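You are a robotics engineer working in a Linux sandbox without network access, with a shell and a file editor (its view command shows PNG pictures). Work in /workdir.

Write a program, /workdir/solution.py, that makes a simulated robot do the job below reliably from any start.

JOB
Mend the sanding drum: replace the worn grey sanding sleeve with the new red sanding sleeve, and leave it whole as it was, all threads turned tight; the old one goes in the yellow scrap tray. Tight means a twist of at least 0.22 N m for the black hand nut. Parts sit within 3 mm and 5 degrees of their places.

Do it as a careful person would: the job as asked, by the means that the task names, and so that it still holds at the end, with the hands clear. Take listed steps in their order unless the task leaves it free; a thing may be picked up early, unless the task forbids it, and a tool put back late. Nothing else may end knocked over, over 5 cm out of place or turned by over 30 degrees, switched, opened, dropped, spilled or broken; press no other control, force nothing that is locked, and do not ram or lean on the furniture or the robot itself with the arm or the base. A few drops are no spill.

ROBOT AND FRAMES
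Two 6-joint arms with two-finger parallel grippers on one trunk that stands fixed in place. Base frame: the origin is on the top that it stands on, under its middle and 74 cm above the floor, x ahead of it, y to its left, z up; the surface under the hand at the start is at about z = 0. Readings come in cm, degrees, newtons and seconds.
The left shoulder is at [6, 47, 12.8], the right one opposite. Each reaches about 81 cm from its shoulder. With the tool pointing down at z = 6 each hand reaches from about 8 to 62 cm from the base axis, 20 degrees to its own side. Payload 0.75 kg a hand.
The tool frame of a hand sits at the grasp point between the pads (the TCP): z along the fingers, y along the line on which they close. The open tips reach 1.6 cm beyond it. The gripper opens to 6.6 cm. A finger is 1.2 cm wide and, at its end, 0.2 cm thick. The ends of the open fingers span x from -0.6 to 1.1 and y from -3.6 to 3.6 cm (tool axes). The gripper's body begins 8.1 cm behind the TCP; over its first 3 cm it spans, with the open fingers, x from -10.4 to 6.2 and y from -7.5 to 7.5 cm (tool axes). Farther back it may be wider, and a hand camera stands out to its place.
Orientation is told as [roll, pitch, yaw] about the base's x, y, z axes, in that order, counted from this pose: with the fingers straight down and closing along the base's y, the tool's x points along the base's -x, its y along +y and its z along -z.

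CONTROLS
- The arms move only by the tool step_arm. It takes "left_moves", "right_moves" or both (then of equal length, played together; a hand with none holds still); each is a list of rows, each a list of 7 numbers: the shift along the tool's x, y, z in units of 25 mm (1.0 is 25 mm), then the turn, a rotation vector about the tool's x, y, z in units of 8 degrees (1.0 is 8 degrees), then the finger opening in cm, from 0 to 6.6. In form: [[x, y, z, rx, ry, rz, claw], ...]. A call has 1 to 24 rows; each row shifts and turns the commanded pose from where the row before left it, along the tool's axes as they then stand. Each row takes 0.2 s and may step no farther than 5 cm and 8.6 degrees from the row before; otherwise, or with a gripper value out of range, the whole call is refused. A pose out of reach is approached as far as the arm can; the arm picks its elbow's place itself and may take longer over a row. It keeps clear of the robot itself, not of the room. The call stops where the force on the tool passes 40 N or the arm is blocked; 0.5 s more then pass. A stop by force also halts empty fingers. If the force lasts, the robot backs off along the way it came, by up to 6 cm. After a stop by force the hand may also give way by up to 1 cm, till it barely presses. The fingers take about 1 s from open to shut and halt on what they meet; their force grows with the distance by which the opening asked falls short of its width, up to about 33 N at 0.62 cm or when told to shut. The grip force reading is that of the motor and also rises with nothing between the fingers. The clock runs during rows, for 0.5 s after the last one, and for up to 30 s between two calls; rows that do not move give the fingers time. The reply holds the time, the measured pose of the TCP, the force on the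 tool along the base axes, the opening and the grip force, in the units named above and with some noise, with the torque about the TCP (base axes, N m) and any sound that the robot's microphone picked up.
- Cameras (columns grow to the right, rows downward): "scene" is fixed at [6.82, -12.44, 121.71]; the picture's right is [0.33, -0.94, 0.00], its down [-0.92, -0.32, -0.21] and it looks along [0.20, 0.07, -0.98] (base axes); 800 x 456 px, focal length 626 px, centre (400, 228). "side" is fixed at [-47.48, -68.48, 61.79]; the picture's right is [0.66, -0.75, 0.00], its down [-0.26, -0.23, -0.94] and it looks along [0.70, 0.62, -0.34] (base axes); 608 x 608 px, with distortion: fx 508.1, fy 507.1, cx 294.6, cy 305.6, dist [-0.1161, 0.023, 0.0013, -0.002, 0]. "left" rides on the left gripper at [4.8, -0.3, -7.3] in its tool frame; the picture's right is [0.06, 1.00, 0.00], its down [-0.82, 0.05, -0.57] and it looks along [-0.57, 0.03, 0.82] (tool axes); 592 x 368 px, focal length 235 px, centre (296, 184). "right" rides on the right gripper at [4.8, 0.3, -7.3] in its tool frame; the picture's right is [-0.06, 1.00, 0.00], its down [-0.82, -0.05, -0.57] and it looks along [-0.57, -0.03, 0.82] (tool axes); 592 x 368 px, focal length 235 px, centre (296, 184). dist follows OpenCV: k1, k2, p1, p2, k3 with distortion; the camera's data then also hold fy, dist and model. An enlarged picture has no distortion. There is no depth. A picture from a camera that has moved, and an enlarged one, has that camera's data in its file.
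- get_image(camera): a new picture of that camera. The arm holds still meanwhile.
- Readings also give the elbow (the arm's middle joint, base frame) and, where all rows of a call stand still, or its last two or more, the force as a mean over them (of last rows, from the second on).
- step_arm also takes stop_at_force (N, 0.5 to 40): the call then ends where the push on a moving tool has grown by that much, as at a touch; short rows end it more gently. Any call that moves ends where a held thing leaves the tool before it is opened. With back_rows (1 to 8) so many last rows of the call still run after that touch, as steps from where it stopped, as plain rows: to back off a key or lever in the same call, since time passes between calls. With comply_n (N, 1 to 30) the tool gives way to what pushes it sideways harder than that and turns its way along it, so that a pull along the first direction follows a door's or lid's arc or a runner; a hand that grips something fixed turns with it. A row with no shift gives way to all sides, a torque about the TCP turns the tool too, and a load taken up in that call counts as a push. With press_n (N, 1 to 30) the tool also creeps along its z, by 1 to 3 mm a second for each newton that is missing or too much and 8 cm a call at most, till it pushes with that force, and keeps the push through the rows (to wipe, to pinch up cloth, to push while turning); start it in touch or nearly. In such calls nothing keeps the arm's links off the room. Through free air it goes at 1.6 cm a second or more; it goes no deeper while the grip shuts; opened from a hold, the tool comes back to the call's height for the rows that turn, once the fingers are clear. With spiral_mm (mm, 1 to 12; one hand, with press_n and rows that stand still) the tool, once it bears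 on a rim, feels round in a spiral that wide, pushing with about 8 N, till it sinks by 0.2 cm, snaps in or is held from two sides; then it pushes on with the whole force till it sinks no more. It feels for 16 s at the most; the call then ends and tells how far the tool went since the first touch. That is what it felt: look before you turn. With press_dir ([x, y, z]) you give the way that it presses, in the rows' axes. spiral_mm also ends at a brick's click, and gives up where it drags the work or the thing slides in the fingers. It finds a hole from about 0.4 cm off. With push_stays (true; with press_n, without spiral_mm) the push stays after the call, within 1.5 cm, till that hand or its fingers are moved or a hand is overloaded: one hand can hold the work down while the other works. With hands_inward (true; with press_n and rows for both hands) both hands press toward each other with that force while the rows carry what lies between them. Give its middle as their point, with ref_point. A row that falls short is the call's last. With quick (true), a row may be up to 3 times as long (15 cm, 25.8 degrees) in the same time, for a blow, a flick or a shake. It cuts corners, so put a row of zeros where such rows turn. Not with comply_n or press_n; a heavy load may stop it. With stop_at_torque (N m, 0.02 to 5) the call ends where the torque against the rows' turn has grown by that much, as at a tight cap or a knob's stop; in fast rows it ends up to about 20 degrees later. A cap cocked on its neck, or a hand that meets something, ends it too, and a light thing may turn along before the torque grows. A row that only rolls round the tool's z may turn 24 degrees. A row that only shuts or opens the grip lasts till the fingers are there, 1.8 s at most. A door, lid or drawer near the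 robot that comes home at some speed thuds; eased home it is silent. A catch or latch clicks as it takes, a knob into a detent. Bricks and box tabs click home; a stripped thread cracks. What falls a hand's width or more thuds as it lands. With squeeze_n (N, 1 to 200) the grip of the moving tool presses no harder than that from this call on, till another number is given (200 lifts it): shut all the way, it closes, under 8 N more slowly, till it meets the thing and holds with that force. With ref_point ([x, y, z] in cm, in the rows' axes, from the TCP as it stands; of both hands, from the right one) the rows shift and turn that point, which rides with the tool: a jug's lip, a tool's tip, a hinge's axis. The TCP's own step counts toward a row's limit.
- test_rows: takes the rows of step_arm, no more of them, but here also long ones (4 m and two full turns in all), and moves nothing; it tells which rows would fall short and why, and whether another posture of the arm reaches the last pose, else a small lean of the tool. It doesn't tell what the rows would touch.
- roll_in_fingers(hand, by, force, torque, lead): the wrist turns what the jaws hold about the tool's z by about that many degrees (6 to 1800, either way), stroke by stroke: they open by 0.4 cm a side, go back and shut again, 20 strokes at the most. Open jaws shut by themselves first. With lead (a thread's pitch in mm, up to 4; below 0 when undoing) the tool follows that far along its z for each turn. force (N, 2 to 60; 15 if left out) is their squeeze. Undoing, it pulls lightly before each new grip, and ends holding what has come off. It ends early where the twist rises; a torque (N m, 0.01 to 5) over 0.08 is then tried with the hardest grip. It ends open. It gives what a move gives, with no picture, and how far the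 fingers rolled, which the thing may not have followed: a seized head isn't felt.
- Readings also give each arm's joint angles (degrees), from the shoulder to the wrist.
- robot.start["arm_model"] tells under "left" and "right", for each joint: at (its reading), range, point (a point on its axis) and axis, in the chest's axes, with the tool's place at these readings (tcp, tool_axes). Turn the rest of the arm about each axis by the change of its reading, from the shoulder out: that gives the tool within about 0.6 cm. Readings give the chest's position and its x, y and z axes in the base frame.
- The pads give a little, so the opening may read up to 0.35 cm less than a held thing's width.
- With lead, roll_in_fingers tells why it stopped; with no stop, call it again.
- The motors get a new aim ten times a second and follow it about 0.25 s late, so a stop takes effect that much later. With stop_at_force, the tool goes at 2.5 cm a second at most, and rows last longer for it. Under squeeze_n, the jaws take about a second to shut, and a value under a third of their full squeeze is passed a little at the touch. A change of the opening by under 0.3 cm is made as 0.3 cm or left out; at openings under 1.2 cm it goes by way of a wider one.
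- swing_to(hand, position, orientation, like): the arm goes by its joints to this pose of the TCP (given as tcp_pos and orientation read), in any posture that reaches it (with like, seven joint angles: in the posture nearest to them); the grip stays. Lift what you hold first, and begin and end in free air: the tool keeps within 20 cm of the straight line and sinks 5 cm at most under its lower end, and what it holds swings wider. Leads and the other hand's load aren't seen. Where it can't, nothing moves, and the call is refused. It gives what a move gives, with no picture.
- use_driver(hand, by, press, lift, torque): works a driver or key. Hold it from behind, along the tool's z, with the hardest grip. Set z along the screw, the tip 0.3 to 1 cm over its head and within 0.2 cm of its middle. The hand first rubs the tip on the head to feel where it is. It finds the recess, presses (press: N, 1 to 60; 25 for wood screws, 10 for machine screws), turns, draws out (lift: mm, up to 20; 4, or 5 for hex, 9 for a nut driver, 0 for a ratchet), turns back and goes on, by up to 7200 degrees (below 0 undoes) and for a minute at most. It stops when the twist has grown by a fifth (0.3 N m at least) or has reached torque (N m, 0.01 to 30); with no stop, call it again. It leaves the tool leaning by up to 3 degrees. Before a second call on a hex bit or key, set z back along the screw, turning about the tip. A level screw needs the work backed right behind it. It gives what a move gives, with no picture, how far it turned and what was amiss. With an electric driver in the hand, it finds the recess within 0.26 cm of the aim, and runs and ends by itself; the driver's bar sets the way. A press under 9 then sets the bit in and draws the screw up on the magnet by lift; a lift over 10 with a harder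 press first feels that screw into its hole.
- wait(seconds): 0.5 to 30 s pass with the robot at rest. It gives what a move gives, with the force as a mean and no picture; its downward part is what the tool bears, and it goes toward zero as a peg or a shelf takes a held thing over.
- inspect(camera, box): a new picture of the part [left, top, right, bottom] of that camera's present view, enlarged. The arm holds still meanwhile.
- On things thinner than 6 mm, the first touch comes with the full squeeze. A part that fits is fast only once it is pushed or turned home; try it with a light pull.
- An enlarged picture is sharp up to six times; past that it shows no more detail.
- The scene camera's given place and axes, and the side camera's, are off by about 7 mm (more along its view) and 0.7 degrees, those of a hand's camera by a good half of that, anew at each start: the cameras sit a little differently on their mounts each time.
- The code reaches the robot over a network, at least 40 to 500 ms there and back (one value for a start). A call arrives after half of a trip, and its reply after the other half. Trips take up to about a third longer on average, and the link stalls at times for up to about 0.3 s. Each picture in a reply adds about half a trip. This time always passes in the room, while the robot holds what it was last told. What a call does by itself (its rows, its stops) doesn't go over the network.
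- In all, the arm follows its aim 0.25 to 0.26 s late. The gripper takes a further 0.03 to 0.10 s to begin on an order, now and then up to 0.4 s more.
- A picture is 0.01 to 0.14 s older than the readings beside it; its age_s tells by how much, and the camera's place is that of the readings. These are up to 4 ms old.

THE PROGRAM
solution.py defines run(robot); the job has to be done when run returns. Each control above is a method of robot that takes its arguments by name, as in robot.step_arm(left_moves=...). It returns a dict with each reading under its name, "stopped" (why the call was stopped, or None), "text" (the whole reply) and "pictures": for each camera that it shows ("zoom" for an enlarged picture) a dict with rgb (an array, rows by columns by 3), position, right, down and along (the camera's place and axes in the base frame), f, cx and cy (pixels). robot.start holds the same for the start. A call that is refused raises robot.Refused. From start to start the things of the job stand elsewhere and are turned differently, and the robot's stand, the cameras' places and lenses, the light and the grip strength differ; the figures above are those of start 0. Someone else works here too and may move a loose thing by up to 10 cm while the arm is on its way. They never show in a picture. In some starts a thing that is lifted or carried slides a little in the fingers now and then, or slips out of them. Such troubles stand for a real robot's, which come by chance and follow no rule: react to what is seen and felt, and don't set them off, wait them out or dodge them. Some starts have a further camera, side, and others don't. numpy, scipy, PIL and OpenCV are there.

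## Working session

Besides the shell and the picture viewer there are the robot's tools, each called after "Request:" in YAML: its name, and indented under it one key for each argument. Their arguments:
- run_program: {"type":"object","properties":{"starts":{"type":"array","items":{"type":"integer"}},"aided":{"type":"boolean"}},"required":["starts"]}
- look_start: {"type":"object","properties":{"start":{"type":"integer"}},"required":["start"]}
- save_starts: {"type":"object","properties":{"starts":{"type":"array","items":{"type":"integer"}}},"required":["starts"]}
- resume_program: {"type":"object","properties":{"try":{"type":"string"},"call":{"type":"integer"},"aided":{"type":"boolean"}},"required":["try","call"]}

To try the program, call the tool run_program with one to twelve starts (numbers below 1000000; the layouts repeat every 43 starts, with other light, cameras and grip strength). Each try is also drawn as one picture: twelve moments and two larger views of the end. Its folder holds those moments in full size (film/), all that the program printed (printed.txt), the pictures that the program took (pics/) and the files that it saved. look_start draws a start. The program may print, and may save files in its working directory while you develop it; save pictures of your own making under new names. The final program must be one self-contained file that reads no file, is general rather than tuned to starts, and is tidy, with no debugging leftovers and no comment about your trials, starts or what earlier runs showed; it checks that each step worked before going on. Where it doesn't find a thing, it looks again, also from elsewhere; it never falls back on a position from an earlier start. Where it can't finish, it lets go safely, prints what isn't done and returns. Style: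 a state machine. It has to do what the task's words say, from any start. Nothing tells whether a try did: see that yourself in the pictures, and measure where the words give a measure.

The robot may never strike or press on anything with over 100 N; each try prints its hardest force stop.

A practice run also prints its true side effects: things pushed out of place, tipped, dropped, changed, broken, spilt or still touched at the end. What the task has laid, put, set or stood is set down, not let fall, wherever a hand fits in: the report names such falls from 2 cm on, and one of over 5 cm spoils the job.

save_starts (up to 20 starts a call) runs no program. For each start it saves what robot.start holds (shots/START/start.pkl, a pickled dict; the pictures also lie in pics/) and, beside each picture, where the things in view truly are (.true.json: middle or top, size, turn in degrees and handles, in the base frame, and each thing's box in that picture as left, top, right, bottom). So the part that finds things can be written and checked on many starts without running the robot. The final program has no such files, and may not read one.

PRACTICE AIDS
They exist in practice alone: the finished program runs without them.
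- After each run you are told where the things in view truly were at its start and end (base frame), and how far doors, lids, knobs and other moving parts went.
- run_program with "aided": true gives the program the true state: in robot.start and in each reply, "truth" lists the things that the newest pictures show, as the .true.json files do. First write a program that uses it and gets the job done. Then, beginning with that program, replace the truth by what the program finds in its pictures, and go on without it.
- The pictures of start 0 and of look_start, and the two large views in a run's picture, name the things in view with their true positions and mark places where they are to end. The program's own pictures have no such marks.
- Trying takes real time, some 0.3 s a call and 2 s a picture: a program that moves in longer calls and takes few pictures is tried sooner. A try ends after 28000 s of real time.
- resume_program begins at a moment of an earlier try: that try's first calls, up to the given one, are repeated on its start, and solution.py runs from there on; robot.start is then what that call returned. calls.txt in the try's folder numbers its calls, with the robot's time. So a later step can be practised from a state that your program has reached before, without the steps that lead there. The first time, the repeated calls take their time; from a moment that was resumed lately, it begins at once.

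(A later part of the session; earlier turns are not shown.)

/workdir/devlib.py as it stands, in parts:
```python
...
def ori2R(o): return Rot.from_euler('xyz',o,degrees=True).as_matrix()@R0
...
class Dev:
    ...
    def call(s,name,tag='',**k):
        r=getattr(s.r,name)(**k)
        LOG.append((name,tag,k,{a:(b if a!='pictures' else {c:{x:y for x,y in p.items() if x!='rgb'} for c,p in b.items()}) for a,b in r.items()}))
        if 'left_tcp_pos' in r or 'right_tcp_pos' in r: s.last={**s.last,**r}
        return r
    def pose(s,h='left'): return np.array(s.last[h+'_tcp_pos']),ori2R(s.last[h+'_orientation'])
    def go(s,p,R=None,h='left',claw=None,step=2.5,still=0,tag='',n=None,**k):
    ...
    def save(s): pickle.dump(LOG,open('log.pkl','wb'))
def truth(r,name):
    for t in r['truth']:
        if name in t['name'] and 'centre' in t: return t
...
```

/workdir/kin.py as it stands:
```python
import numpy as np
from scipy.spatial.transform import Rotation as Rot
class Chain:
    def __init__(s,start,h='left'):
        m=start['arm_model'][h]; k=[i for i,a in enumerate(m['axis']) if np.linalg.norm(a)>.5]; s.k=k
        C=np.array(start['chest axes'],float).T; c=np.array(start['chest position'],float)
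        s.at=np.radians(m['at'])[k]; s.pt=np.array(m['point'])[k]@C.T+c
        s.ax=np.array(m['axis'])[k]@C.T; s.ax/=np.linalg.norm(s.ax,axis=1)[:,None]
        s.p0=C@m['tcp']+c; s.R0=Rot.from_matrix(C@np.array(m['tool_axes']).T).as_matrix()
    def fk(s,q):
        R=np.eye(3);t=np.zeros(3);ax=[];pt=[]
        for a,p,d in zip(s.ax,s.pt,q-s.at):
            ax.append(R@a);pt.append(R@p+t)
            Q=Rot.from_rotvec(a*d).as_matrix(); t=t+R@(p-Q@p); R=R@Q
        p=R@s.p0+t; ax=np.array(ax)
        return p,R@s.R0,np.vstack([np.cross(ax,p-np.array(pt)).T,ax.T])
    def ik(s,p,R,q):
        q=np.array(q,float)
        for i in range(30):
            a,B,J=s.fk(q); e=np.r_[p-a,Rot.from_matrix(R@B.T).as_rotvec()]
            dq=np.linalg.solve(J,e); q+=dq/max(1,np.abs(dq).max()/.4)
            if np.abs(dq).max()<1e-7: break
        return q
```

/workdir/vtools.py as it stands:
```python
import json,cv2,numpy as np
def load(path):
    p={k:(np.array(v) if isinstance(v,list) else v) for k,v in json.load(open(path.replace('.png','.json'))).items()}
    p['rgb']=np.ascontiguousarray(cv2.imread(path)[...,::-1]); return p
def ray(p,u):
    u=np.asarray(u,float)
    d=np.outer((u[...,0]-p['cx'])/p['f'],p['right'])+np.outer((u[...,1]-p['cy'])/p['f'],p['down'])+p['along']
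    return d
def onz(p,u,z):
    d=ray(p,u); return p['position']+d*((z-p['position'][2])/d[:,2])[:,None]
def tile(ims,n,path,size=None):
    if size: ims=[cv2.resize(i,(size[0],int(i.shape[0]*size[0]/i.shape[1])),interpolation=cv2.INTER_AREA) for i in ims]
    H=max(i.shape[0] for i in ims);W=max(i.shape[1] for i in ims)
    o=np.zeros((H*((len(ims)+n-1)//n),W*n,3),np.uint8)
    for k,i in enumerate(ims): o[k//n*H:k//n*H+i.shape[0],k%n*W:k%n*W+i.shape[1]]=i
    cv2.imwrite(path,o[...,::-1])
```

View /workdir/viz/a.png

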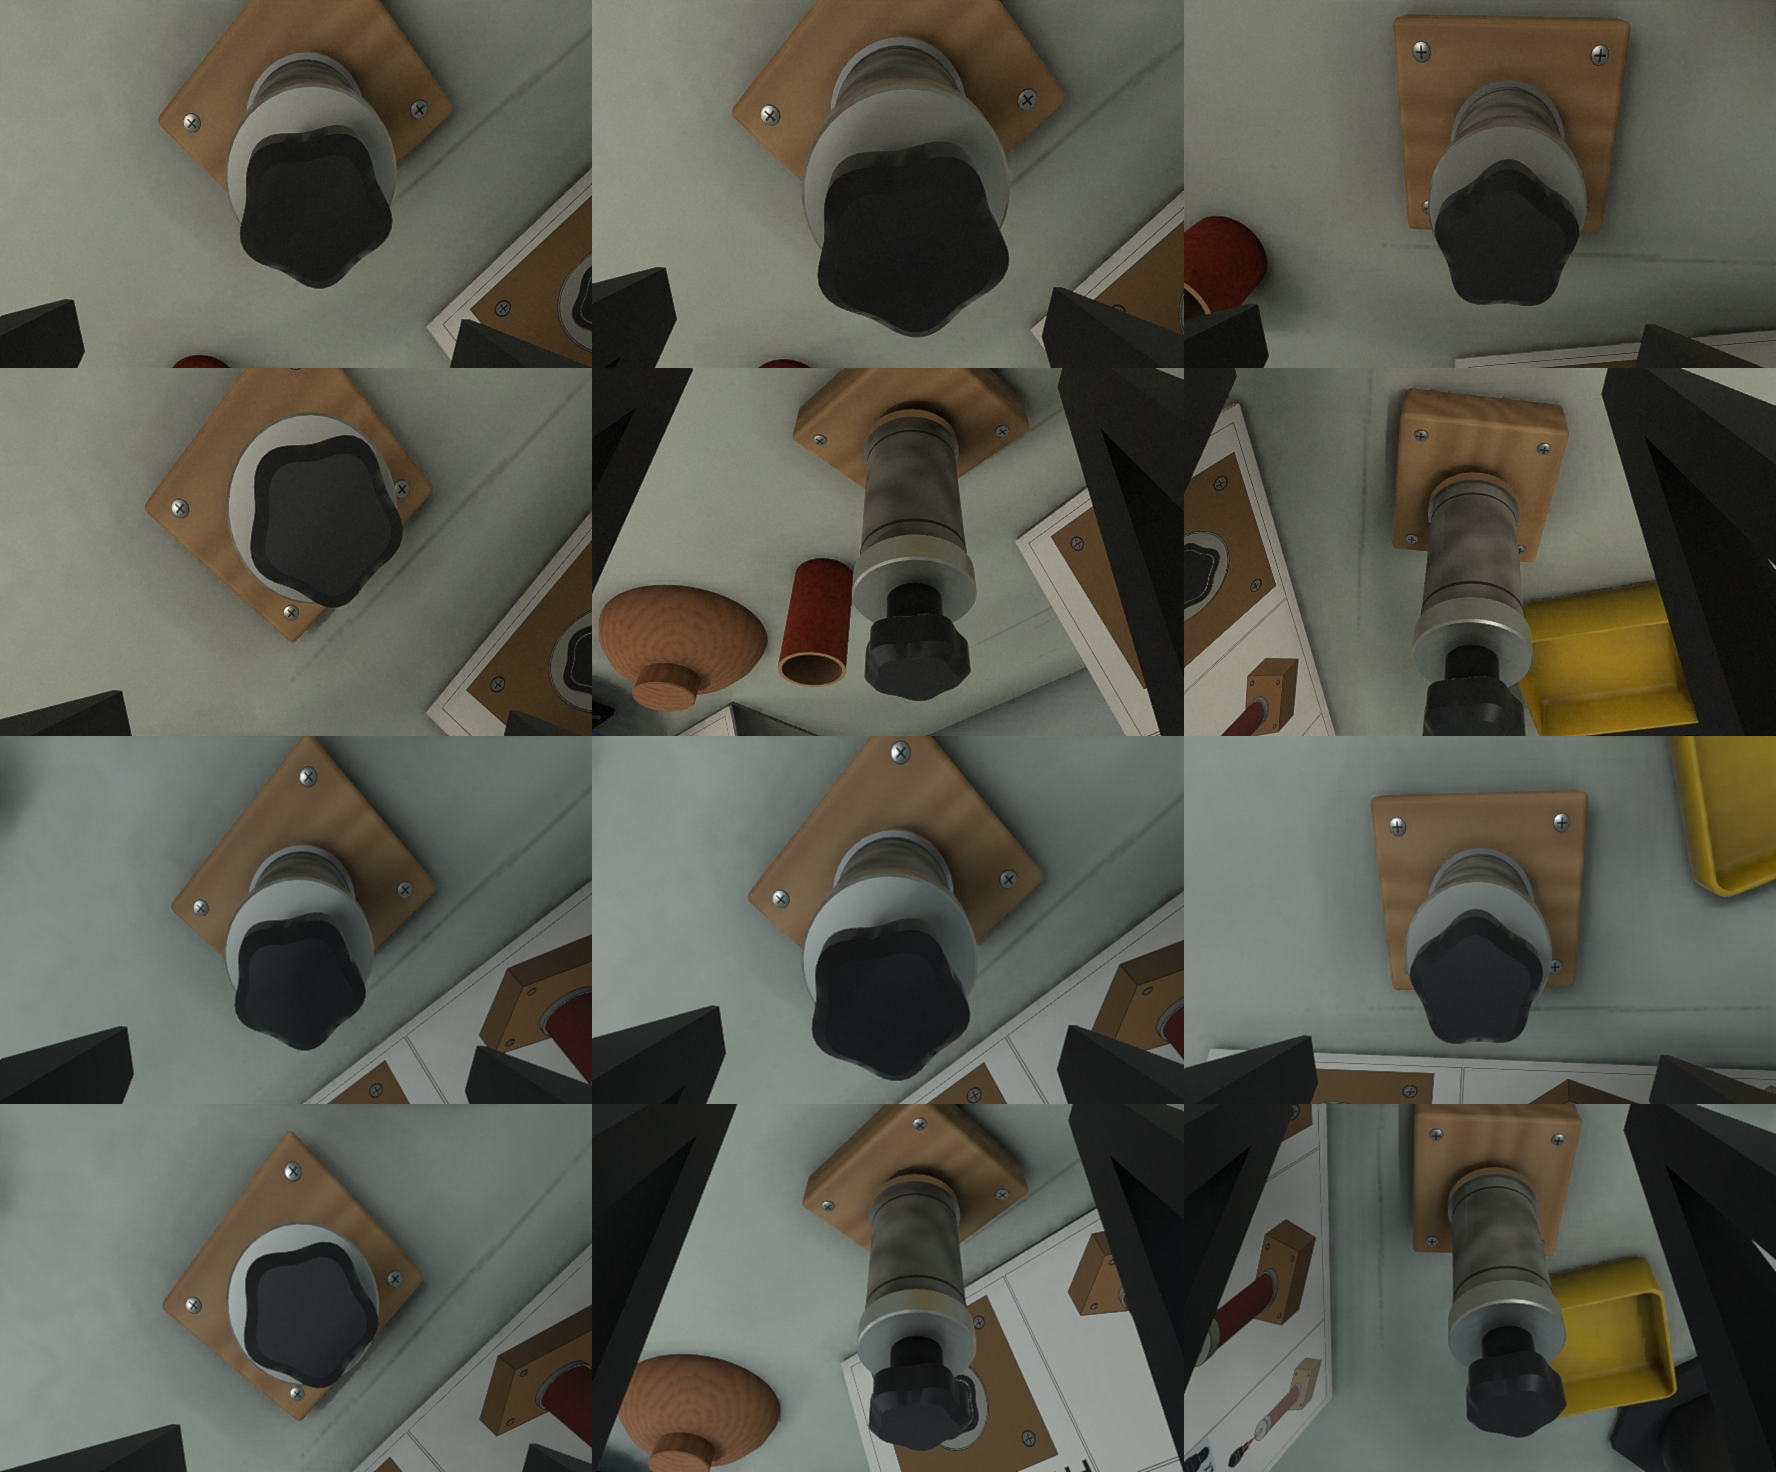

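```bash
cd /workdir
cat > fit0.py <<'E'
import numpy as np, cv2
from scipy.spatial.transform import Rotation as Rot
from scipy.ndimage import gaussian_filter1d
def T_of(p,R):
    T=np.eye(4);T[:3,:3]=R;T[:3,3]=p;return T
def inv(T): return T_of(-T[:3,:3].T@T[:3,3],T[:3,:3].T)
def expm(v): return T_of(v[:3],Rot.from_rotvec(v[3:6]).as_matrix())
def app(T,X): return X@T[:3,:3].T+T[:3,3]
class View:
    def __init__(s,p):
        s.f,s.c=p['f'],np.array([p['cx'],p['cy']])-.5
        s.T=T_of(p['position'],Rot.from_matrix(np.c_[p['right'],p['down'],p['along']]).as_matrix())
        im=p['rgb'].astype(np.float32); s.rgb=p['rgb']
        sm=cv2.blur(im,(5,5))[::4,::4].reshape(-1,3)+1
        sat=sm.max(1)/sm.min(1); ok=(sat<1.4)&(sm.mean(1)>np.percentile(sm.mean(1),40))
        s.im=im/np.median(sm[ok],axis=0).astype(np.float32)
    def px(s,Xc): return Xc[...,:2]/Xc[...,2:]*s.f+s.c
G=dict(hb=3.0,sx=3.3,sy=3.8,sr=.37,rf=2.5,rl=2.5,zl=4.6,rn=1.83,an=.17,zn0=15.3,zn1=16.2,kt=.85,cf=.05,bx=4.45,by=4.95)
def ring(r,z,n=48,c=(0,0),lob=0,ph=0):
    t=np.arange(n)*2*np.pi/n
    def P(t):
        rr=r*(1+lob*np.cos(5*(t-ph))); return np.c_[c[0]+rr*np.cos(t),c[1]+rr*np.sin(t),z+0*t]
    return np.stack([P(t),P(t+.01)],1)
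def hit(eye,X,discs,both=False):
    out=np.zeros(len(X),bool)
    for z,r,lob,ph in discs:
        k=(z-eye[2])/(X[:,2]-eye[2]); Q=eye[:2]+k[:,None]*(X[:,:2]-eye[:2])
        rr=r*(1+lob*np.cos(5*(np.arctan2(Q[:,1],Q[:,0])-ph)))
        out|=(np.hypot(*Q.T)<rr)&(k>0)&((k<.9999)|(both&(k>1.0001)))
    return out
def drum_points(g,ph):
    lob=g['an']/g['rn']
    P=[ring(g['sr'],g['hb'],12,(a*g['sx'],b*g['sy'])) for a in(-1,1) for b in(-1,1)]
    P+=[ring(g['rl'],g['zl']),ring(g['rf'],13.3-g['cf']),ring(g['rf'],12.1+g['cf'])]
    P+=[ring(g['rn'],g['zn0'],60,lob=lob,ph=ph),ring(g['rn'],g['zn1'],60,lob=lob,ph=ph),ring(g['rn']*g['kt'],16.6,60,lob=lob,ph=ph)]
    t=np.linspace(-.85,.85,12)
    for s in(-1,1):
        A=np.c_[s*g['bx']+0*t,s*t*g['by'],g['hb']-.1+0*t];P.append(np.stack([A,A+[0,s*.01,0]],1))
        A=np.c_[-s*t*g['bx'],s*g['by']+0*t,g['hb']-.1+0*t];P.append(np.stack([A,A+[-s*.01,0,0]],1))
    lab=np.concatenate([[i]*len(p) for i,p in enumerate(P)])
    return np.concatenate(P),lab
def drum_vis(g,ph,P,lab,eye):
    lob=g['an']/g['rn'];X=P[:,0]
    nut=[(z,g['rn'],lob,ph) for z in np.linspace(g['zn0'],g['zn1'],4)]+[(16.6,g['rn']*g['kt'],lob,ph)]+[(z,1.1,0,0) for z in np.arange(13.3,15.2,.2)]
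    fl=[(z,g['rf'],0,0) for z in np.linspace(12.1+g['cf'],13.3-g['cf'],4)]
    sl=[(z,2.3,0,0) for z in np.arange(4.6,12.1,.3)]; lo=[(z,2.5,0,0) for z in (4,4.3,4.6)]
    grow=lambda D,m:[(z,r+m,l,p) for z,r,l,p in D]
    bad=np.zeros(len(X),bool)
    bad|=((lab<4)|(lab>9))&hit(eye,X,grow(nut+fl+sl+lo,.15))
    bad|=(lab==4)&hit(eye,X,grow(nut+fl,.1)+grow(sl,.03))
    bad|=((lab==5)|(lab==6))&(hit(eye,X,grow(nut,.1))|hit(eye,X,grow(fl,-.005),True))
    bad|=(lab>=7)&(lab<=9)&hit(eye,X,grow(nut,-.005),True)
    tg=P[:,1]-P[:,0]; out=np.c_[tg[:,1],-tg[:,0]]
    bad|=(lab>9)&(np.sum(out*(eye[:2]-X[:,:2]),1)>0)
    return ~bad
CH=np.array([[-1.,0,1]]*4+[[0,0,0]]*3+[[-.5,-.5,-.5]]*3+[[1,0,-1]]*4)
def search(v,u,n,ch,w):
    s=np.arange(-w-3,w+3.1,1.); t=np.c_[-n[:,1],n[:,0]]
    prof=0
    for o in(-1.5,0,1.5):
        q=(u[:,None]+s[None,:,None]*n[:,None]+o*t[:,None]).astype(np.float32)
        prof=prof+cv2.remap(v.im,q[...,0],q[...,1],cv2.INTER_LINEAR,borderMode=cv2.BORDER_REPLICATE)/3
    d=-gaussian_filter1d(prof,1.0,axis=1,order=1)
    r=np.where(np.any(ch!=0,1)[:,None],np.einsum('nsk,nk->ns',d,ch),np.linalg.norm(d,axis=2)*.6)
    k=np.argmax(r[:,3:-3]*np.exp(-.5*(s[3:-3]/(w*.9))**2),1)+3; i=np.arange(len(u))
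    a,b,c=r[i,k-1],r[i,k],r[i,k+1]
    off=s[k]+np.clip(.5*(a-c)/np.minimum(a-2*b+c,-1e-6),-1,1)
    H,W=v.im.shape[:2]
    ok=(b>.012)&(b>=a)&(b>=c)&(u[:,0]>3)&(u[:,1]>3)&(u[:,0]<W-4)&(u[:,1]<H-4)
    return u+off[:,None]*n,ok
def uv(v,T,P):
    q=v.px(app(T,P)); t=q[:,1]-q[:,0]; t/=np.linalg.norm(t,axis=1)[:,None]
    return q[:,0],np.c_[-t[:,1],t[:,0]]
def coarse(v,T,g,ph):
    P,lab=drum_points(g,ph); m=drum_vis(g,ph,P,lab,inv(T)[:3,3]); u,n=uv(v,T,P[m]); ch=CH[lab[m]]
    k=.25; im=cv2.GaussianBlur(cv2.resize(v.im,None,fx=k,fy=k,interpolation=cv2.INTER_AREA),(0,0),1.)
    gx,gy=cv2.Sobel(im,-1,1,0)/8,cv2.Sobel(im,-1,0,1)/8; R=24; pad=200
    gx,gy=[cv2.copyMakeBorder(a,pad,pad,pad,pad,0) for a in(gx,gy)];S=0
    for (x,y),nn,c in zip(np.round(u*k).astype(int)+pad,n,ch):
        d=-(gx[y-R:y+R+1,x-R:x+R+1]*nn[0]+gy[y-R:y+R+1,x-R:x+R+1]*nn[1])
        S=S+np.clip(d@c if c.any() else np.linalg.norm(d,axis=2)*.3,-.05,.05)
    y,x=np.unravel_index(np.argmax(S),S.shape); d=np.array([x-R,y-R])/k
    a=np.r_[(u.mean(0)-v.c)/v.f,1];b=np.r_[(u.mean(0)+d-v.c)/v.f,1]
    return expm(np.r_[0,0,0,np.cross(a/np.linalg.norm(a),b/np.linalg.norm(b))])@T
def refine(v,T,g,ph,ws=(14,12,9,6,4,3,3)):
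    T0=T
    for w in ws:
        P,lab=drum_points(g,ph); m=drum_vis(g,ph,P,lab,inv(T)[:3,3]); u,n=uv(v,T,P[m])
        e,ok=search(v,u,n,CH[lab[m]],w); idx=np.where(m)[0][ok];e=e[ok];n=n[ok]
        for it in range(3):
            f=lambda x:np.sum((v.px(app(T@expm(x),drum_points(g,ph+x[6])[0][idx,0]))-e)*n,1)
            r=f(np.zeros(7));J=np.array([(f(d)-r)/1e-4 for d in np.eye(7)*1e-4]).T
            W=1/(1+(r/(w/5))**2)
            x=-np.linalg.solve(J.T@(J*W[:,None])+np.diag([1,1,1,300,300,300,30])*w/3,J.T@(W*r))
            T=T@expm(x);ph+=x[6]
    return T,ph,idx,e,n,r,m.sum()
def draw(v,T,g,ph,e=None):
    im=cv2.resize(v.rgb,None,fx=1,fy=1).copy()
    P,lab=drum_points(g,ph); m=drum_vis(g,ph,P,lab,inv(T)[:3,3]); u,n=uv(v,T,P[m])
    for a in u: cv2.circle(im,tuple(np.round(a*16).astype(int)),14,(0,255,0),-1,cv2.LINE_AA,4)
    return im
E
cat > an3.py <<'E'
from fit0 import *; from vtools import load,tile; import glob,pickle,json
from scipy.optimize import least_squares
np.set_printoptions(precision=2,suppress=True,linewidth=200)
D={1:(35.8,14.7),6:(30.8,14.7),9:(40.8,14.7),17:(30.8,19.7)}
g=dict(G); R=[]
for s in D:
    for i,f in enumerate(sorted(glob.glob(f'runs/006_start{s}/pics/*zoom.png'))):
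        v=View(load(f)); T=inv(v.T)@T_of([*D[s],0],np.eye(3)); ph=np.pi
        T=coarse(v,T,g,ph); T=coarse(v,T,g,ph)
        R.append([s,i,v,*refine(v,T,g,ph)])
keys=['hb','sx','sy','sr','rl','rn','an','zn0','zn1','kt','bx','by','cf']
for rnd in range(4):
    good=[r for r in R if (np.abs(r[8])<1).sum()/r[9]>.6]
    for it in range(3):
        A=np.eye(len(keys))*50;b=np.zeros(len(keys))
        for s,i,v,T,ph,idx,e,n,r,m in good:
            def f(x):
                gg={**g,**{k:g[k]+d for k,d in zip(keys,x[7:])}}
                return np.sum((v.px(app(T@expm(x),drum_points(gg,ph+x[6])[0][idx,0]))-e)*n,1)
            N=7+len(keys);r=f(np.zeros(N));J=np.array([(f(d)-r)/1e-4 for d in np.eye(N)*1e-4]).T;W=1/(1+(r/.6)**2)
            H=J.T@(J*W[:,None]);h=J.T@(W*r);K=np.linalg.solve(H[:7,:7],np.c_[H[:7,7:],h[:7]])
            A+=H[7:,7:]-H[7:,:7]@K[:,:-1];b+=h[7:]-H[7:,:7]@K[:,-1]
        x=-np.linalg.solve(A,b); g.update({k:g[k]+d for k,d in zip(keys,x)})
        break
    for r in R: r[3:]=refine(r[2],r[3],g,r[4],(6,4,3))
    print(len(good),{k:round(float(x),3) for k,x in g.items()})
for s,i,v,T,ph,idx,e,n,r,m in R:
    C=T_of([*D[s],0],np.eye(3))@inv(T)
    if s in(1,6): print(s,i,f'in {(np.abs(r)<1).sum()}/{m} ph {np.degrees(ph):.1f}',C[:3,3]-v.T[:3,3],Rot.from_matrix(C[:3,:3]@v.T[:3,:3].T).as_rotvec(degrees=True))
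pickle.dump((g,[(r[0],r[1],r[2].T,T_of([*D[r[0]],0],np.eye(3))@inv(r[3]),(np.abs(r[8])<1).sum()/r[9]) for r in R]),open('cal.pkl','wb'))
tile([draw(r[2],r[3],g,r[4]) for r in R if r[0] in(6,17) and r[1] in(0,5,12)],3,'viz/a.png')
E
time python3 an3.py
```

```text
55 {'hb': 2.998, 'sx': 3.309, 'sy': 3.806, 'sr': 0.374, 'rf': 2.5, 'rl': 2.507, 'zl': 4.6, 'rn': 1.84, 'an': 0.154, 'zn0': 15.249, 'zn1': 16.213, 'kt': 0.839, 'cf': 0.049, 'bx': 4.468, 'by': 4.964}
59 {'hb': 2.999, 'sx': 3.312, 'sy': 3.809, 'sr': 0.374, 'rf': 2.5, 'rl': 2.509, 'zl': 4.6, 'rn': 1.844, 'an': 0.15, 'zn0': 15.222, 'zn1': 16.213, 'kt': 0.826, 'cf': 0.055, 'bx': 4.476, 'by': 4.97}
59 {'hb': 3.001, 'sx': 3.314, 'sy': 3.811, 'sr': 0.375, 'rf': 2.5, 'rl': 2.51, 'zl': 4.6, 'rn': 1.848, 'an': 0.149, 'zn0': 15.213, 'zn1': 16.212, 'kt': 0.819, 'cf': 0.054, 'bx': 4.481, 'by': 4.975}
59 {'hb': 3.001, 'sx': 3.315, 'sy': 3.812, 'sr': 0.375, 'rf': 2.5, 'rl': 2.511, 'zl': 4.6, 'rn': 1.849, 'an': 0.149, 'zn0': 15.209, 'zn1': 16.21, 'kt': 0.815, 'cf': 0.053, 'bx': 4.484, 'by': 4.977}
1 0 in 132/177 ph 180.0 [ 0.19 -0.69  0.07] [ 1.75 -3.35 -3.57]
1 1 in 127/176 ph 180.0 [ 0.24 -0.66  0.05] [ 1.79 -3.35 -4.02]
1 2 in 135/177 ph 180.0 [ 0.2  -0.69  0.08] [ 1.77 -3.37 -3.62]
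1 3 in 135/175 ph 179.9 [ 0.23 -0.61  0.11] [ 1.68 -3.41 -3.86]
1 4 in 135/178 ph 180.0 [ 0.2  -0.68  0.12] [ 1.78 -3.41 -3.55]
1 5 in 147/168 ph 180.0 [ 0.06 -0.2  -0.04] [ 1.97 -3.35 -3.51]
1 6 in 138/183 ph 180.1 [-0.41  0.05 -0.1 ] [ 2.04 -3.25 -3.46]
1 7 in 138/179 ph 180.1 [ 0.21 -0.7   0.08] [ 1.77 -3.39 -3.52]
1 8 in 139/171 ph 180.0 [-0.05 -1.12  0.33] [ 1.56 -3.32 -3.52]
1 9 in 133/180 ph 180.0 [-0.49 -1.24  0.49] [ 1.53 -3.05 -3.59]
1 10 in 134/176 ph 180.0 [-0.01 -0.85  0.07] [ 1.68 -2.89 -3.12]
1 11 in 133/172 ph 180.0 [ 0.24 -0.67  0.11] [ 1.49 -2.96 -4.13]
1 12 in 138/174 ph 179.5 [ 0.4  -0.35  0.15] [ 1.55 -3.58 -4.52]
1 13 in 138/182 ph 180.4 [-0.53 -0.09 -0.2 ] [ 1.13 -3.81 -3.81]
1 14 in 181/195 ph 179.7 [-1.09 -0.25 -0.08] [ 1.46 -3.14 -2.66]
6 0 in 135/179 ph 179.9 [-0.31 -0.1  -0.86] [-2.33 -2.68 -2.45]
6 1 in 134/179 ph 179.9 [-0.28 -0.06 -0.84] [-2.33 -2.68 -2.49]
6 2 in 135/182 ph 180.0 [-0.3  -0.08 -0.85] [-2.34 -2.69 -2.46]
6 3 in 132/174 ph 180.0 [-0.29 -0.04 -0.84] [-2.44 -2.69 -2.52]
6 4 in 134/183 ph 180.0 [-0.28 -0.08 -0.83] [-2.36 -2.72 -2.38]
6 5 in 153/164 ph 180.0 [-0.85  0.03 -0.81] [-2.3  -2.72 -2.44]
6 6 in 85/185 ph 181.5 [-0.88 -0.17 -0.59] [-2.5  -1.75 -2.32]
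6 7 in 137/181 ph 180.0 [-0.3  -0.08 -0.84] [-2.34 -2.72 -2.39]
6 8 in 113/169 ph 180.0 [ 0.03 -0.57 -0.69] [-2.39 -2.64 -2.38]
6 9 in 108/176 ph 180.1 [-0.06 -1.15 -0.44] [-2.31 -2.51 -2.38]
6 10 in 133/185 ph 180.1 [-0.31  0.02 -0.82] [-2.31 -2.24 -2.72]
6 11 in 136/165 ph 180.2 [-0.35  0.06 -0.8 ] [-2.57 -2.04 -2.81]
6 12 in 147/182 ph 179.7 [-0.32  0.07 -0.82] [-2.62 -2.55 -2.69]
6 13 in 129/184 ph 180.1 [-1.69 -0.39 -0.67] [-2.82 -2.05 -2.36]
6 14 in 142/196 ph 180.2 [-1.41 -1.43 -0.32] [-2.23 -2.34 -2.17]
real	0m29.940s
user	0m29.234s
sys	0m0.530s
```

View /workdir/viz/a.png

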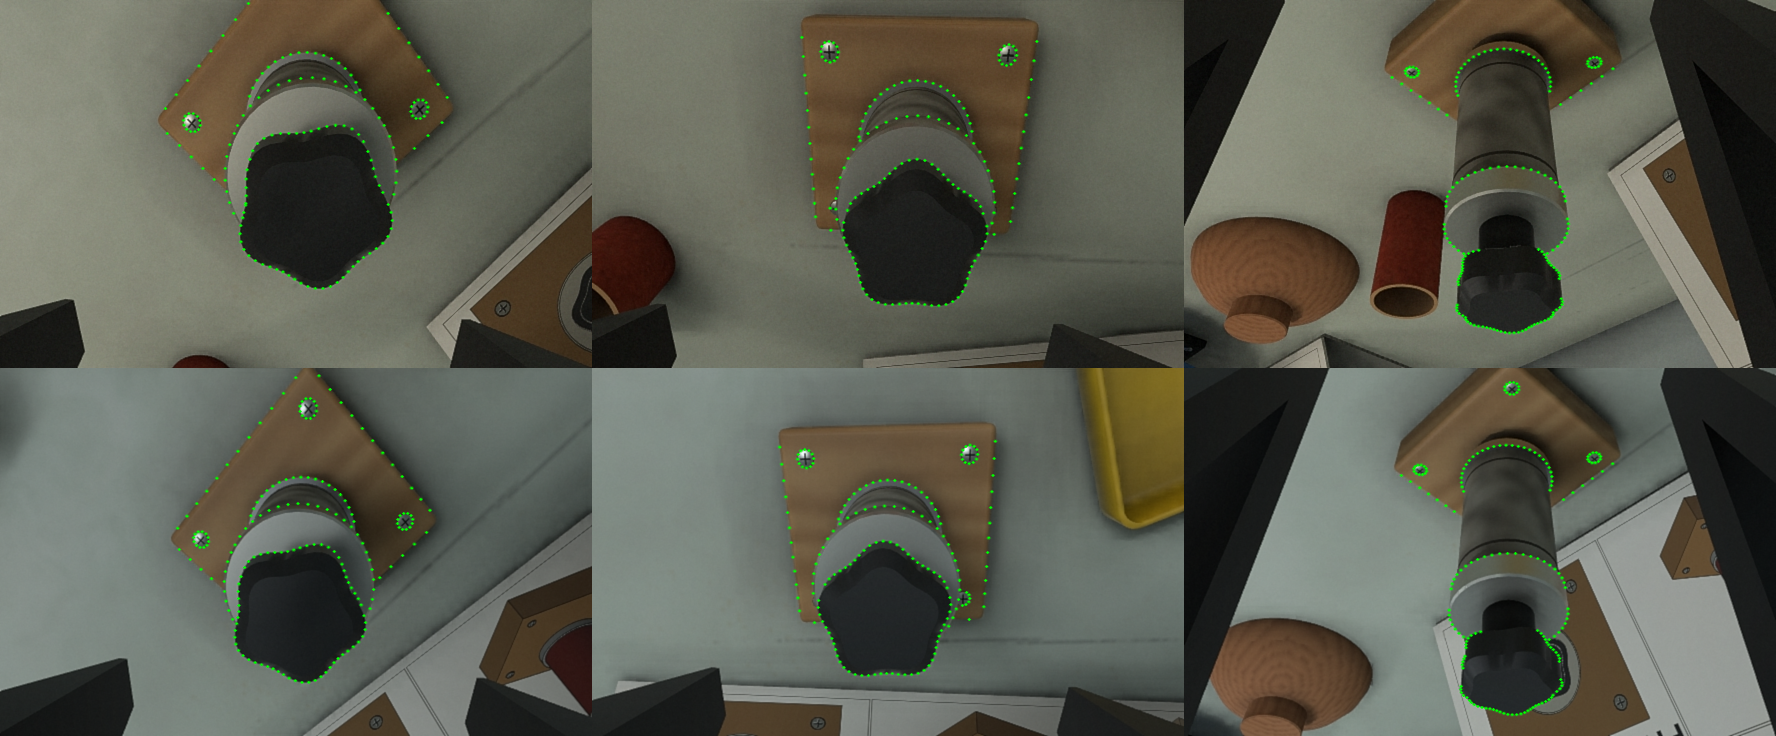

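```bash
cd /workdir; cat > an4.py <<'E'
from fit0 import *; from kin import *; from devlib import ori2R; import pickle
from scipy.optimize import least_squares
np.set_printoptions(precision=2,suppress=True,linewidth=200)
g,C=pickle.load(open('cal.pkl','rb'))
for s in (1,6,9,17):
    st=pickle.load(open(f'shots/{s}/start.pkl','rb')); ch=Chain(st)
    L=pickle.load(open(f'runs/006_start{s}/log.pkl','rb'))
    rs=[L[i-1][3] for i,l in enumerate(L) if l[0]=='inspect']
    Tt=[T_of(r['left_tcp_pos'],ori2R(r['left_orientation'])) for r in rs]
    c=[x for x in C if x[0]==s]
    X0=inv(Tt[4])@c[4][2]
    Tt=[x[2]@inv(X0) for x in c]
    Q=[ch.ik(T[:3,3],T[:3,:3],np.radians(r['left_joint angles'])[ch.k]) for T,r in zip(Tt,rs)]
    ok=[i for i,x in enumerate(c) if x[4]>.6]
    def res(x,mode):
        o=[]
        for i in ok:
            q=Q[i]
            if mode=='joint':
                p,R,_=ch.fk(q+x[:6]); T=T_of(p+x[12:15],R)
            if mode=='world':
                p,R,_=ch.fk(q); T=T_of(p+x[12:15],Rot.from_rotvec(x[:3]).as_matrix()@R)
            if mode=='both':
                p,R,_=ch.fk(q+x[:6]); A=ch.fk(np.r_[q[:5],0])[1]; T=T_of(p+x[12:15],A@Rot.from_rotvec(x[15:18]).as_matrix()@A.T@R)
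            E=inv(T@X0@expm(x[6:12]))@c[i][3]; E=X0@E@inv(X0)
            o+=[*E[:3,3],*Rot.from_matrix(E[:3,:3]).as_rotvec(degrees=True)/5]
        return np.r_[o,x[:6]*.3,x[6:9]*.05,x[9:12]*3,x[12:15]*.01,x[15:]*.3]
    for mode in('joint','world','both'):
        r=least_squares(res,np.zeros(18),args=(mode,));x=r.x;e=r.fun[:-18].reshape(-1,6)
        print(s,mode,'rms',np.sqrt((e**2).mean(0))*[1,1,1,5,5,5],'dq',np.degrees(x[:6]),'X',x[6:9],np.degrees(x[9:12]),'b',x[12:15],np.degrees(x[15:]))
        if mode=='joint' and s==1: print(e*[1,1,1,5,5,5])
print(X0)
E
python3 an4.py
```

```text
1 joint rms [0.04 0.03 0.04 0.06 0.09 0.15] dq [ 1.12  0.38  0.42 -3.6  -1.67 -2.79] X [0.13 0.49 0.12] [-0.26  0.09  0.08] b [-0.66 -0.27  0.47] [0. 0. 0.]
[[-0.01 -0.    0.01 -0.01  0.07 -0.05]
 [-0.07  0.02  0.03 -0.02  0.09 -0.03]
 [-0.02 -0.   -0.   -0.03  0.07 -0.02]
 [ 0.01  0.   -0.03  0.02 -0.03  0.09]
 [-0.01 -0.   -0.02  0.    0.05 -0.  ]
 [-0.02  0.03 -0.02 -0.01  0.07 -0.02]
 [-0.02  0.06  0.01  0.04  0.05 -0.06]
 [-0.02 -0.01  0.01  0.01  0.05 -0.01]
 [-0.01 -0.02 -0.04 -0.03 -0.02 -0.02]
 [ 0.01 -0.04 -0.07 -0.02 -0.05  0.05]
 [ 0.06 -0.03  0.03 -0.01  0.11 -0.08]
 [-0.03  0.01  0.02  0.03 -0.02 -0.12]
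 [ 0.01  0.04  0.01 -0.04 -0.17  0.03]
 [ 0.1   0.    0.09 -0.11 -0.14 -0.22]
 [ 0.02 -0.06 -0.02  0.17 -0.14  0.48]]
1 world rms [0.09 0.11 0.04 0.25 0.15 0.41] dq [ 1.62 -3.32 -2.56  0.   -0.   -0.  ] X [ 0.31  0.68 -0.22] [-0.05 -0.58  0.9 ] b [-0.   -0.49 -0.37] [0. 0. 0.]
1 both rms [0.03 0.03 0.04 0.05 0.08 0.13] dq [ 1.11  0.28  0.4  -3.39 -2.29 -1.43] X [0.12 0.48 0.14] [-0.27  0.09  0.07] b [-0.74 -0.07  0.4 ] [-0.27  0.86  1.31]
6 joint rms [0.04 0.03 0.04 0.04 0.07 0.08] dq [ 0.34  0.13  1.19 -0.74 -4.69 -2.07] X [ 0.57 -0.48  0.31] [-0.16 -0.04 -0.06] b [-1.16 -0.06  0.67] [0. 0. 0.]
6 world rms [0.11 0.08 0.08 0.14 0.19 0.17] dq [-2.48 -2.49 -1.38  0.    0.    0.  ] X [ 0.74 -0.35  0.01] [-0.01 -0.54  0.95] b [-0.4  -1.19 -0.34] [0. 0. 0.]
6 both rms [0.04 0.03 0.04 0.04 0.06 0.08] dq [ 0.4   0.09  1.3  -1.12 -5.39 -1.07] X [ 0.55 -0.49  0.36] [-0.18 -0.03 -0.06] b [-1.35  0.08  0.73] [0.31 0.67 0.96]
9 joint rms [0.07 0.02 0.09 0.08 0.2  0.06] dq [ 0.02  0.27 -0.45  0.96  2.82 -0.52] X [ 0.38 -0.07  0.42] [-0.31 -0.16 -0.14] b [0.83 0.21 0.19] [0. 0. 0.]
9 world rms [0.08 0.05 0.09 0.19 0.3  0.2 ] dq [ 1.31  2.61 -0.92  0.   -0.    0.  ] X [ 0.35 -0.07  0.51] [-0.49 -0.15 -0.4 ] b [-0.02  0.58  0.31] [0. 0. 0.]
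9 both rms [0.06 0.02 0.09 0.08 0.2  0.07] dq [ 0.01  0.21 -0.44  0.91  2.37  0.76] X [ 0.37 -0.07  0.43] [-0.32 -0.16 -0.15] b [0.71 0.3  0.17] [0.1  0.5  1.32]
17 joint rms [0.04 0.03 0.03 0.04 0.06 0.04] dq [-0.31 -0.28  0.49  1.16 -0.19 -4.69] X [-0.03 -0.13 -0.68] [0.33 0.18 0.19] b [0.24 0.27 0.24] [0. 0. 0.]
17 world rms [0.04 0.03 0.04 0.14 0.15 0.06] dq [-0.72  1.05 -1.85  0.   -0.    0.  ] X [ 0.18 -0.21 -0.55] [ 0.25 -1.25  2.27] b [-0.01  0.27  0.3 ] [0. 0. 0.]
17 both rms [0.02 0.01 0.03 0.03 0.06 0.06] dq [-0.17 -0.38  1.09  0.03 -1.81 -2.29] X [-0.04 -0.2  -0.52] [0.3  0.2  0.18] b [-0.22  0.36  0.65] [1.14 1.13 2.32]
[[ 0.06 -0.82 -0.57  4.7 ]
 [ 1.    0.05  0.03 -0.34]
 [ 0.   -0.57  0.82 -7.26]
 [ 0.    0.    0.    1.  ]]
```

```bash
cd /workdir
cat > e4.py <<'E'
def run(robot):
    d=Dev(robot); d.show=lambda *a:None
    D=np.array(truth(robot.start,'nut')['centre']); D[2]=0; ch=Chain(robot.start)
    rng=np.random.default_rng(0)
    C=D+[-11,-3,0]
    d.go(C+[0,0,28],ori2R([0,0,-50])); d.go(C+[0,0,20])
    for w in (6.6,4.6,2,0):
        d.go(C+[0,0,20],claw=w,still=5); d.call('inspect',camera='left',box=[178,70,414,217])
    d.go(C+[0,0,20],claw=6.6,still=5)
    qm=lambda:ch.ik(*d.pose(),np.radians(d.last['left_joint angles'])[ch.k])
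    def send(Q,tag):
        rows=[];p,R=d.cmd['left']
        for q in Q:
            a,B,_=ch.fk(q); rows.append([*map(float,R.T@(a-p)/2.5),*map(float,Rot.from_matrix(R.T@B).as_rotvec(degrees=True)/8),6.6]); p,R=a,B
        d.call('step_arm',tag,left_moves=rows); d.cmd['left']=[p,R]
    out={}
    for rep in range(5):
        for pol in 'ABCD':
            P=C+[*rng.uniform(-2,2,2),rng.uniform(15,20)]; R=ori2R([0,0,-50]); d.go(P+[0,0,4],R); d.go(P,R,step=1)
            qt=ch.ik(P,R,qm()); qc=qt.copy(); E=[]; sg=np.zeros(6)
            for it in range(7):
                e=qt-qm(); p,B=d.pose(); E.append(np.r_[p-P,np.degrees(e)])
                if it==6: break
                if pol=='A': qc=qc+e; send([qc]*2,pol)
                if pol=='B': qc=qc+e*[.6,1,.6,.6,.6,.6]; send([qc]*2,pol)
                if pol=='C':
                    if it: qc=qc+e*.8
                    A=np.radians([.6,1.5,.8,.6,.6,.6])
                    send([qc+A*(1-k/10)*(-1)**k for k in range(10) for _ in range(2)]+[qc]*2,pol)
                if pol=='D':
                    if it: qc=qc+e*.8
                    A=np.radians([.6,1.5,.8,.6,.6,.6])
                    send([qc+A*(1-k/10)*(-1)**k for k in range(10)]+[qc]*2,pol)
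            out.setdefault(pol,[]).append(E)
    pickle.dump(out,open('out.pkl','wb')); d.save()
E
cat devlib.py kin.py e4.py > solution.py
```

```text
(no output)
```

Request:
run_program:
  starts: [1,9]
  aided: true

```text
start 1: the program ran to its end; ended at 380 s after 171 calls; force stops 0; side effects: none; picture: runs/007_start1/film.png
truly, at the start (base frame, cm): new red sanding sleeve middle [35.7, 0.3, 3.8], turned 174.0 degrees; aluminium drum flange middle [35.8, 14.7, 12.7], turned -90.0 degrees; black hand nut middle [35.8, 14.7, 15.0], turned -90.0 degrees; worn grey sanding sleeve middle [35.8, 14.7, 8.4], turned -90.0 degrees; yellow scrap tray top [21.9, 24.4, 0.4], turned -83.0 degrees; yellow scrap tray middle [21.9, 24.4, 1.8], turned -83.0 degrees; leaflet middle [59.2, -44.8, 13.3], turned -90.0 degrees; leaflet middle [57.2, 18.1, 13.3], turned -90.0 degrees; cork backing block middle [26.8, -21.8, 1.5], turned -90.0 degrees; turned cherry bowl middle [39.8, -16.3, 2.8], turned -90.0 degrees
truly, at the end (base frame, cm): new red sanding sleeve middle [35.7, 0.3, 3.8], turned 174.0 degrees; aluminium drum flange middle [35.8, 14.7, 12.7], turned -90.0 degrees; black hand nut middle [35.8, 14.7, 15.0], turned -90.0 degrees; worn grey sanding sleeve middle [35.8, 14.7, 8.4], turned -90.0 degrees; yellow scrap tray top [21.9, 24.4, 0.4], turned -83.0 degrees; yellow scrap tray middle [21.9, 24.4, 1.8], turned -83.0 degrees; leaflet middle [57.2, 18.1, 13.3], turned -90.0 degrees; turned cherry bowl middle [39.8, -16.3, 2.8], turned -90.0 degrees; cork backing block middle [26.8, -21.8, 1.5], turned -90.0 degrees; leaflet middle [59.2, -44.8, 13.3], turned -90.0 degrees

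start 9: the program ran to its end; ended at 368 s after 171 calls; force stops 0; side effects: none; picture: runs/007_start9/film.png
truly, at the start (base frame, cm): new red sanding sleeve middle [17.8, 7.1, 3.8], turned -16.0 degrees; aluminium drum flange middle [40.8, 14.7, 12.7], turned -90.0 degrees; black hand nut middle [40.8, 14.7, 15.0], turned -90.0 degrees; worn grey sanding sleeve middle [40.8, 14.7, 8.4], turned -90.0 degrees; yellow scrap tray top [39.2, 32.0, 0.4], turned -92.0 degrees; yellow scrap tray middle [39.2, 32.0, 1.8], turned -92.0 degrees; cork backing block middle [31.8, -21.8, 1.5], turned -90.0 degrees; leaflet middle [59.5, 21.5, 13.3], turned -88.0 degrees; leaflet middle [64.2, -44.8, 13.3], turned -90.0 degrees
truly, at the end (base frame, cm): new red sanding sleeve middle [17.8, 7.1, 3.8], turned -16.0 degrees; aluminium drum flange middle [40.8, 14.7, 12.7], turned -90.0 degrees; black hand nut middle [40.8, 14.7, 15.0], turned -90.0 degrees; worn grey sanding sleeve middle [40.8, 14.7, 8.4], turned -90.0 degrees; yellow scrap tray top [39.2, 32.0, 0.4], turned -92.0 degrees; yellow scrap tray middle [39.2, 32.0, 1.8], turned -92.0 degrees; leaflet middle [59.5, 21.5, 13.3], turned -88.0 degrees; turned cherry bowl middle [44.8, -16.3, 2.8], turned -90.0 degrees; cork backing block middle [31.8, -21.8, 1.5], turned -90.0 degrees; leaflet middle [64.2, -44.8, 13.3], turned -90.0 degrees
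```

```bash
cd /workdir; python3 -c "
import pickle,numpy as np,glob
from vtools import *
np.set_printoptions(precision=2,suppress=True,linewidth=200)
for s in (1,9):
    o=pickle.load(open(f'runs/007_start{s}/out.pkl','rb'))
    for k,v in o.items():
        v=np.array(v); print(s,k,'xy',np.sqrt((v[...,:2]**2).sum(-1).mean(0)),'z',np.sqrt((v[...,2]**2).mean(0)),'q',np.sqrt((v[:,3:,3:]**2).mean((0,1))))
f=sorted(glob.glob('runs/007_start1/pics/*zoom.png'))
tile([load(x)['rgb'] for x in f],2,'viz/a.png')
L=pickle.load(open('runs/007_start1/log.pkl','rb'))
print([(L[i-1][3]['left_grip_width'],L[i-1][3]['left_gripper_force']) for i,l in enumerate(L) if l[0]=='inspect'])
"

```

```text
1 A xy [0.16 0.06 0.06 0.1  0.1  0.08 0.09] z [0.48 0.16 0.15 0.15 0.15 0.11 0.12] q [0.07 0.16 0.15 0.13 0.2  0.08]
1 B xy [0.21 0.14 0.08 0.07 0.13 0.14 0.13] z [0.45 0.21 0.17 0.05 0.06 0.07 0.07] q [0.13 0.1  0.17 0.22 0.1  0.16]
1 C xy [0.14 0.17 0.12 0.14 0.14 0.09 0.14] z [0.45 0.46 0.22 0.17 0.1  0.12 0.14] q [0.14 0.29 0.22 0.1  0.23 0.24]
1 D xy [0.16 0.1  0.09 0.09 0.14 0.12 0.1 ] z [0.46 0.54 0.31 0.18 0.05 0.09 0.07] q [0.13 0.14 0.1  0.09 0.17 0.2 ]
9 A xy [0.25 0.06 0.11 0.1  0.1  0.09 0.12] z [0.53 0.17 0.2  0.2  0.12 0.11 0.13] q [0.08 0.2  0.17 0.17 0.14 0.16]
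9 B xy [0.21 0.13 0.06 0.09 0.09 0.08 0.08] z [0.45 0.23 0.06 0.07 0.08 0.08 0.09] q [0.09 0.17 0.13 0.16 0.12 0.1 ]
9 C xy [0.12 0.19 0.12 0.1  0.09 0.11 0.08] z [0.56 0.42 0.2  0.09 0.15 0.11 0.09] q [0.09 0.19 0.21 0.1  0.17 0.21]
9 D xy [0.19 0.12 0.1  0.09 0.08 0.07 0.13] z [0.43 0.41 0.41 0.19 0.1  0.1  0.2 ] q [0.09 0.18 0.17 0.1  0.14 0.18]
[(6.59, 0.0), (4.61, 0.0), (2.0, 0.2), (0.0, 25.6)]
```

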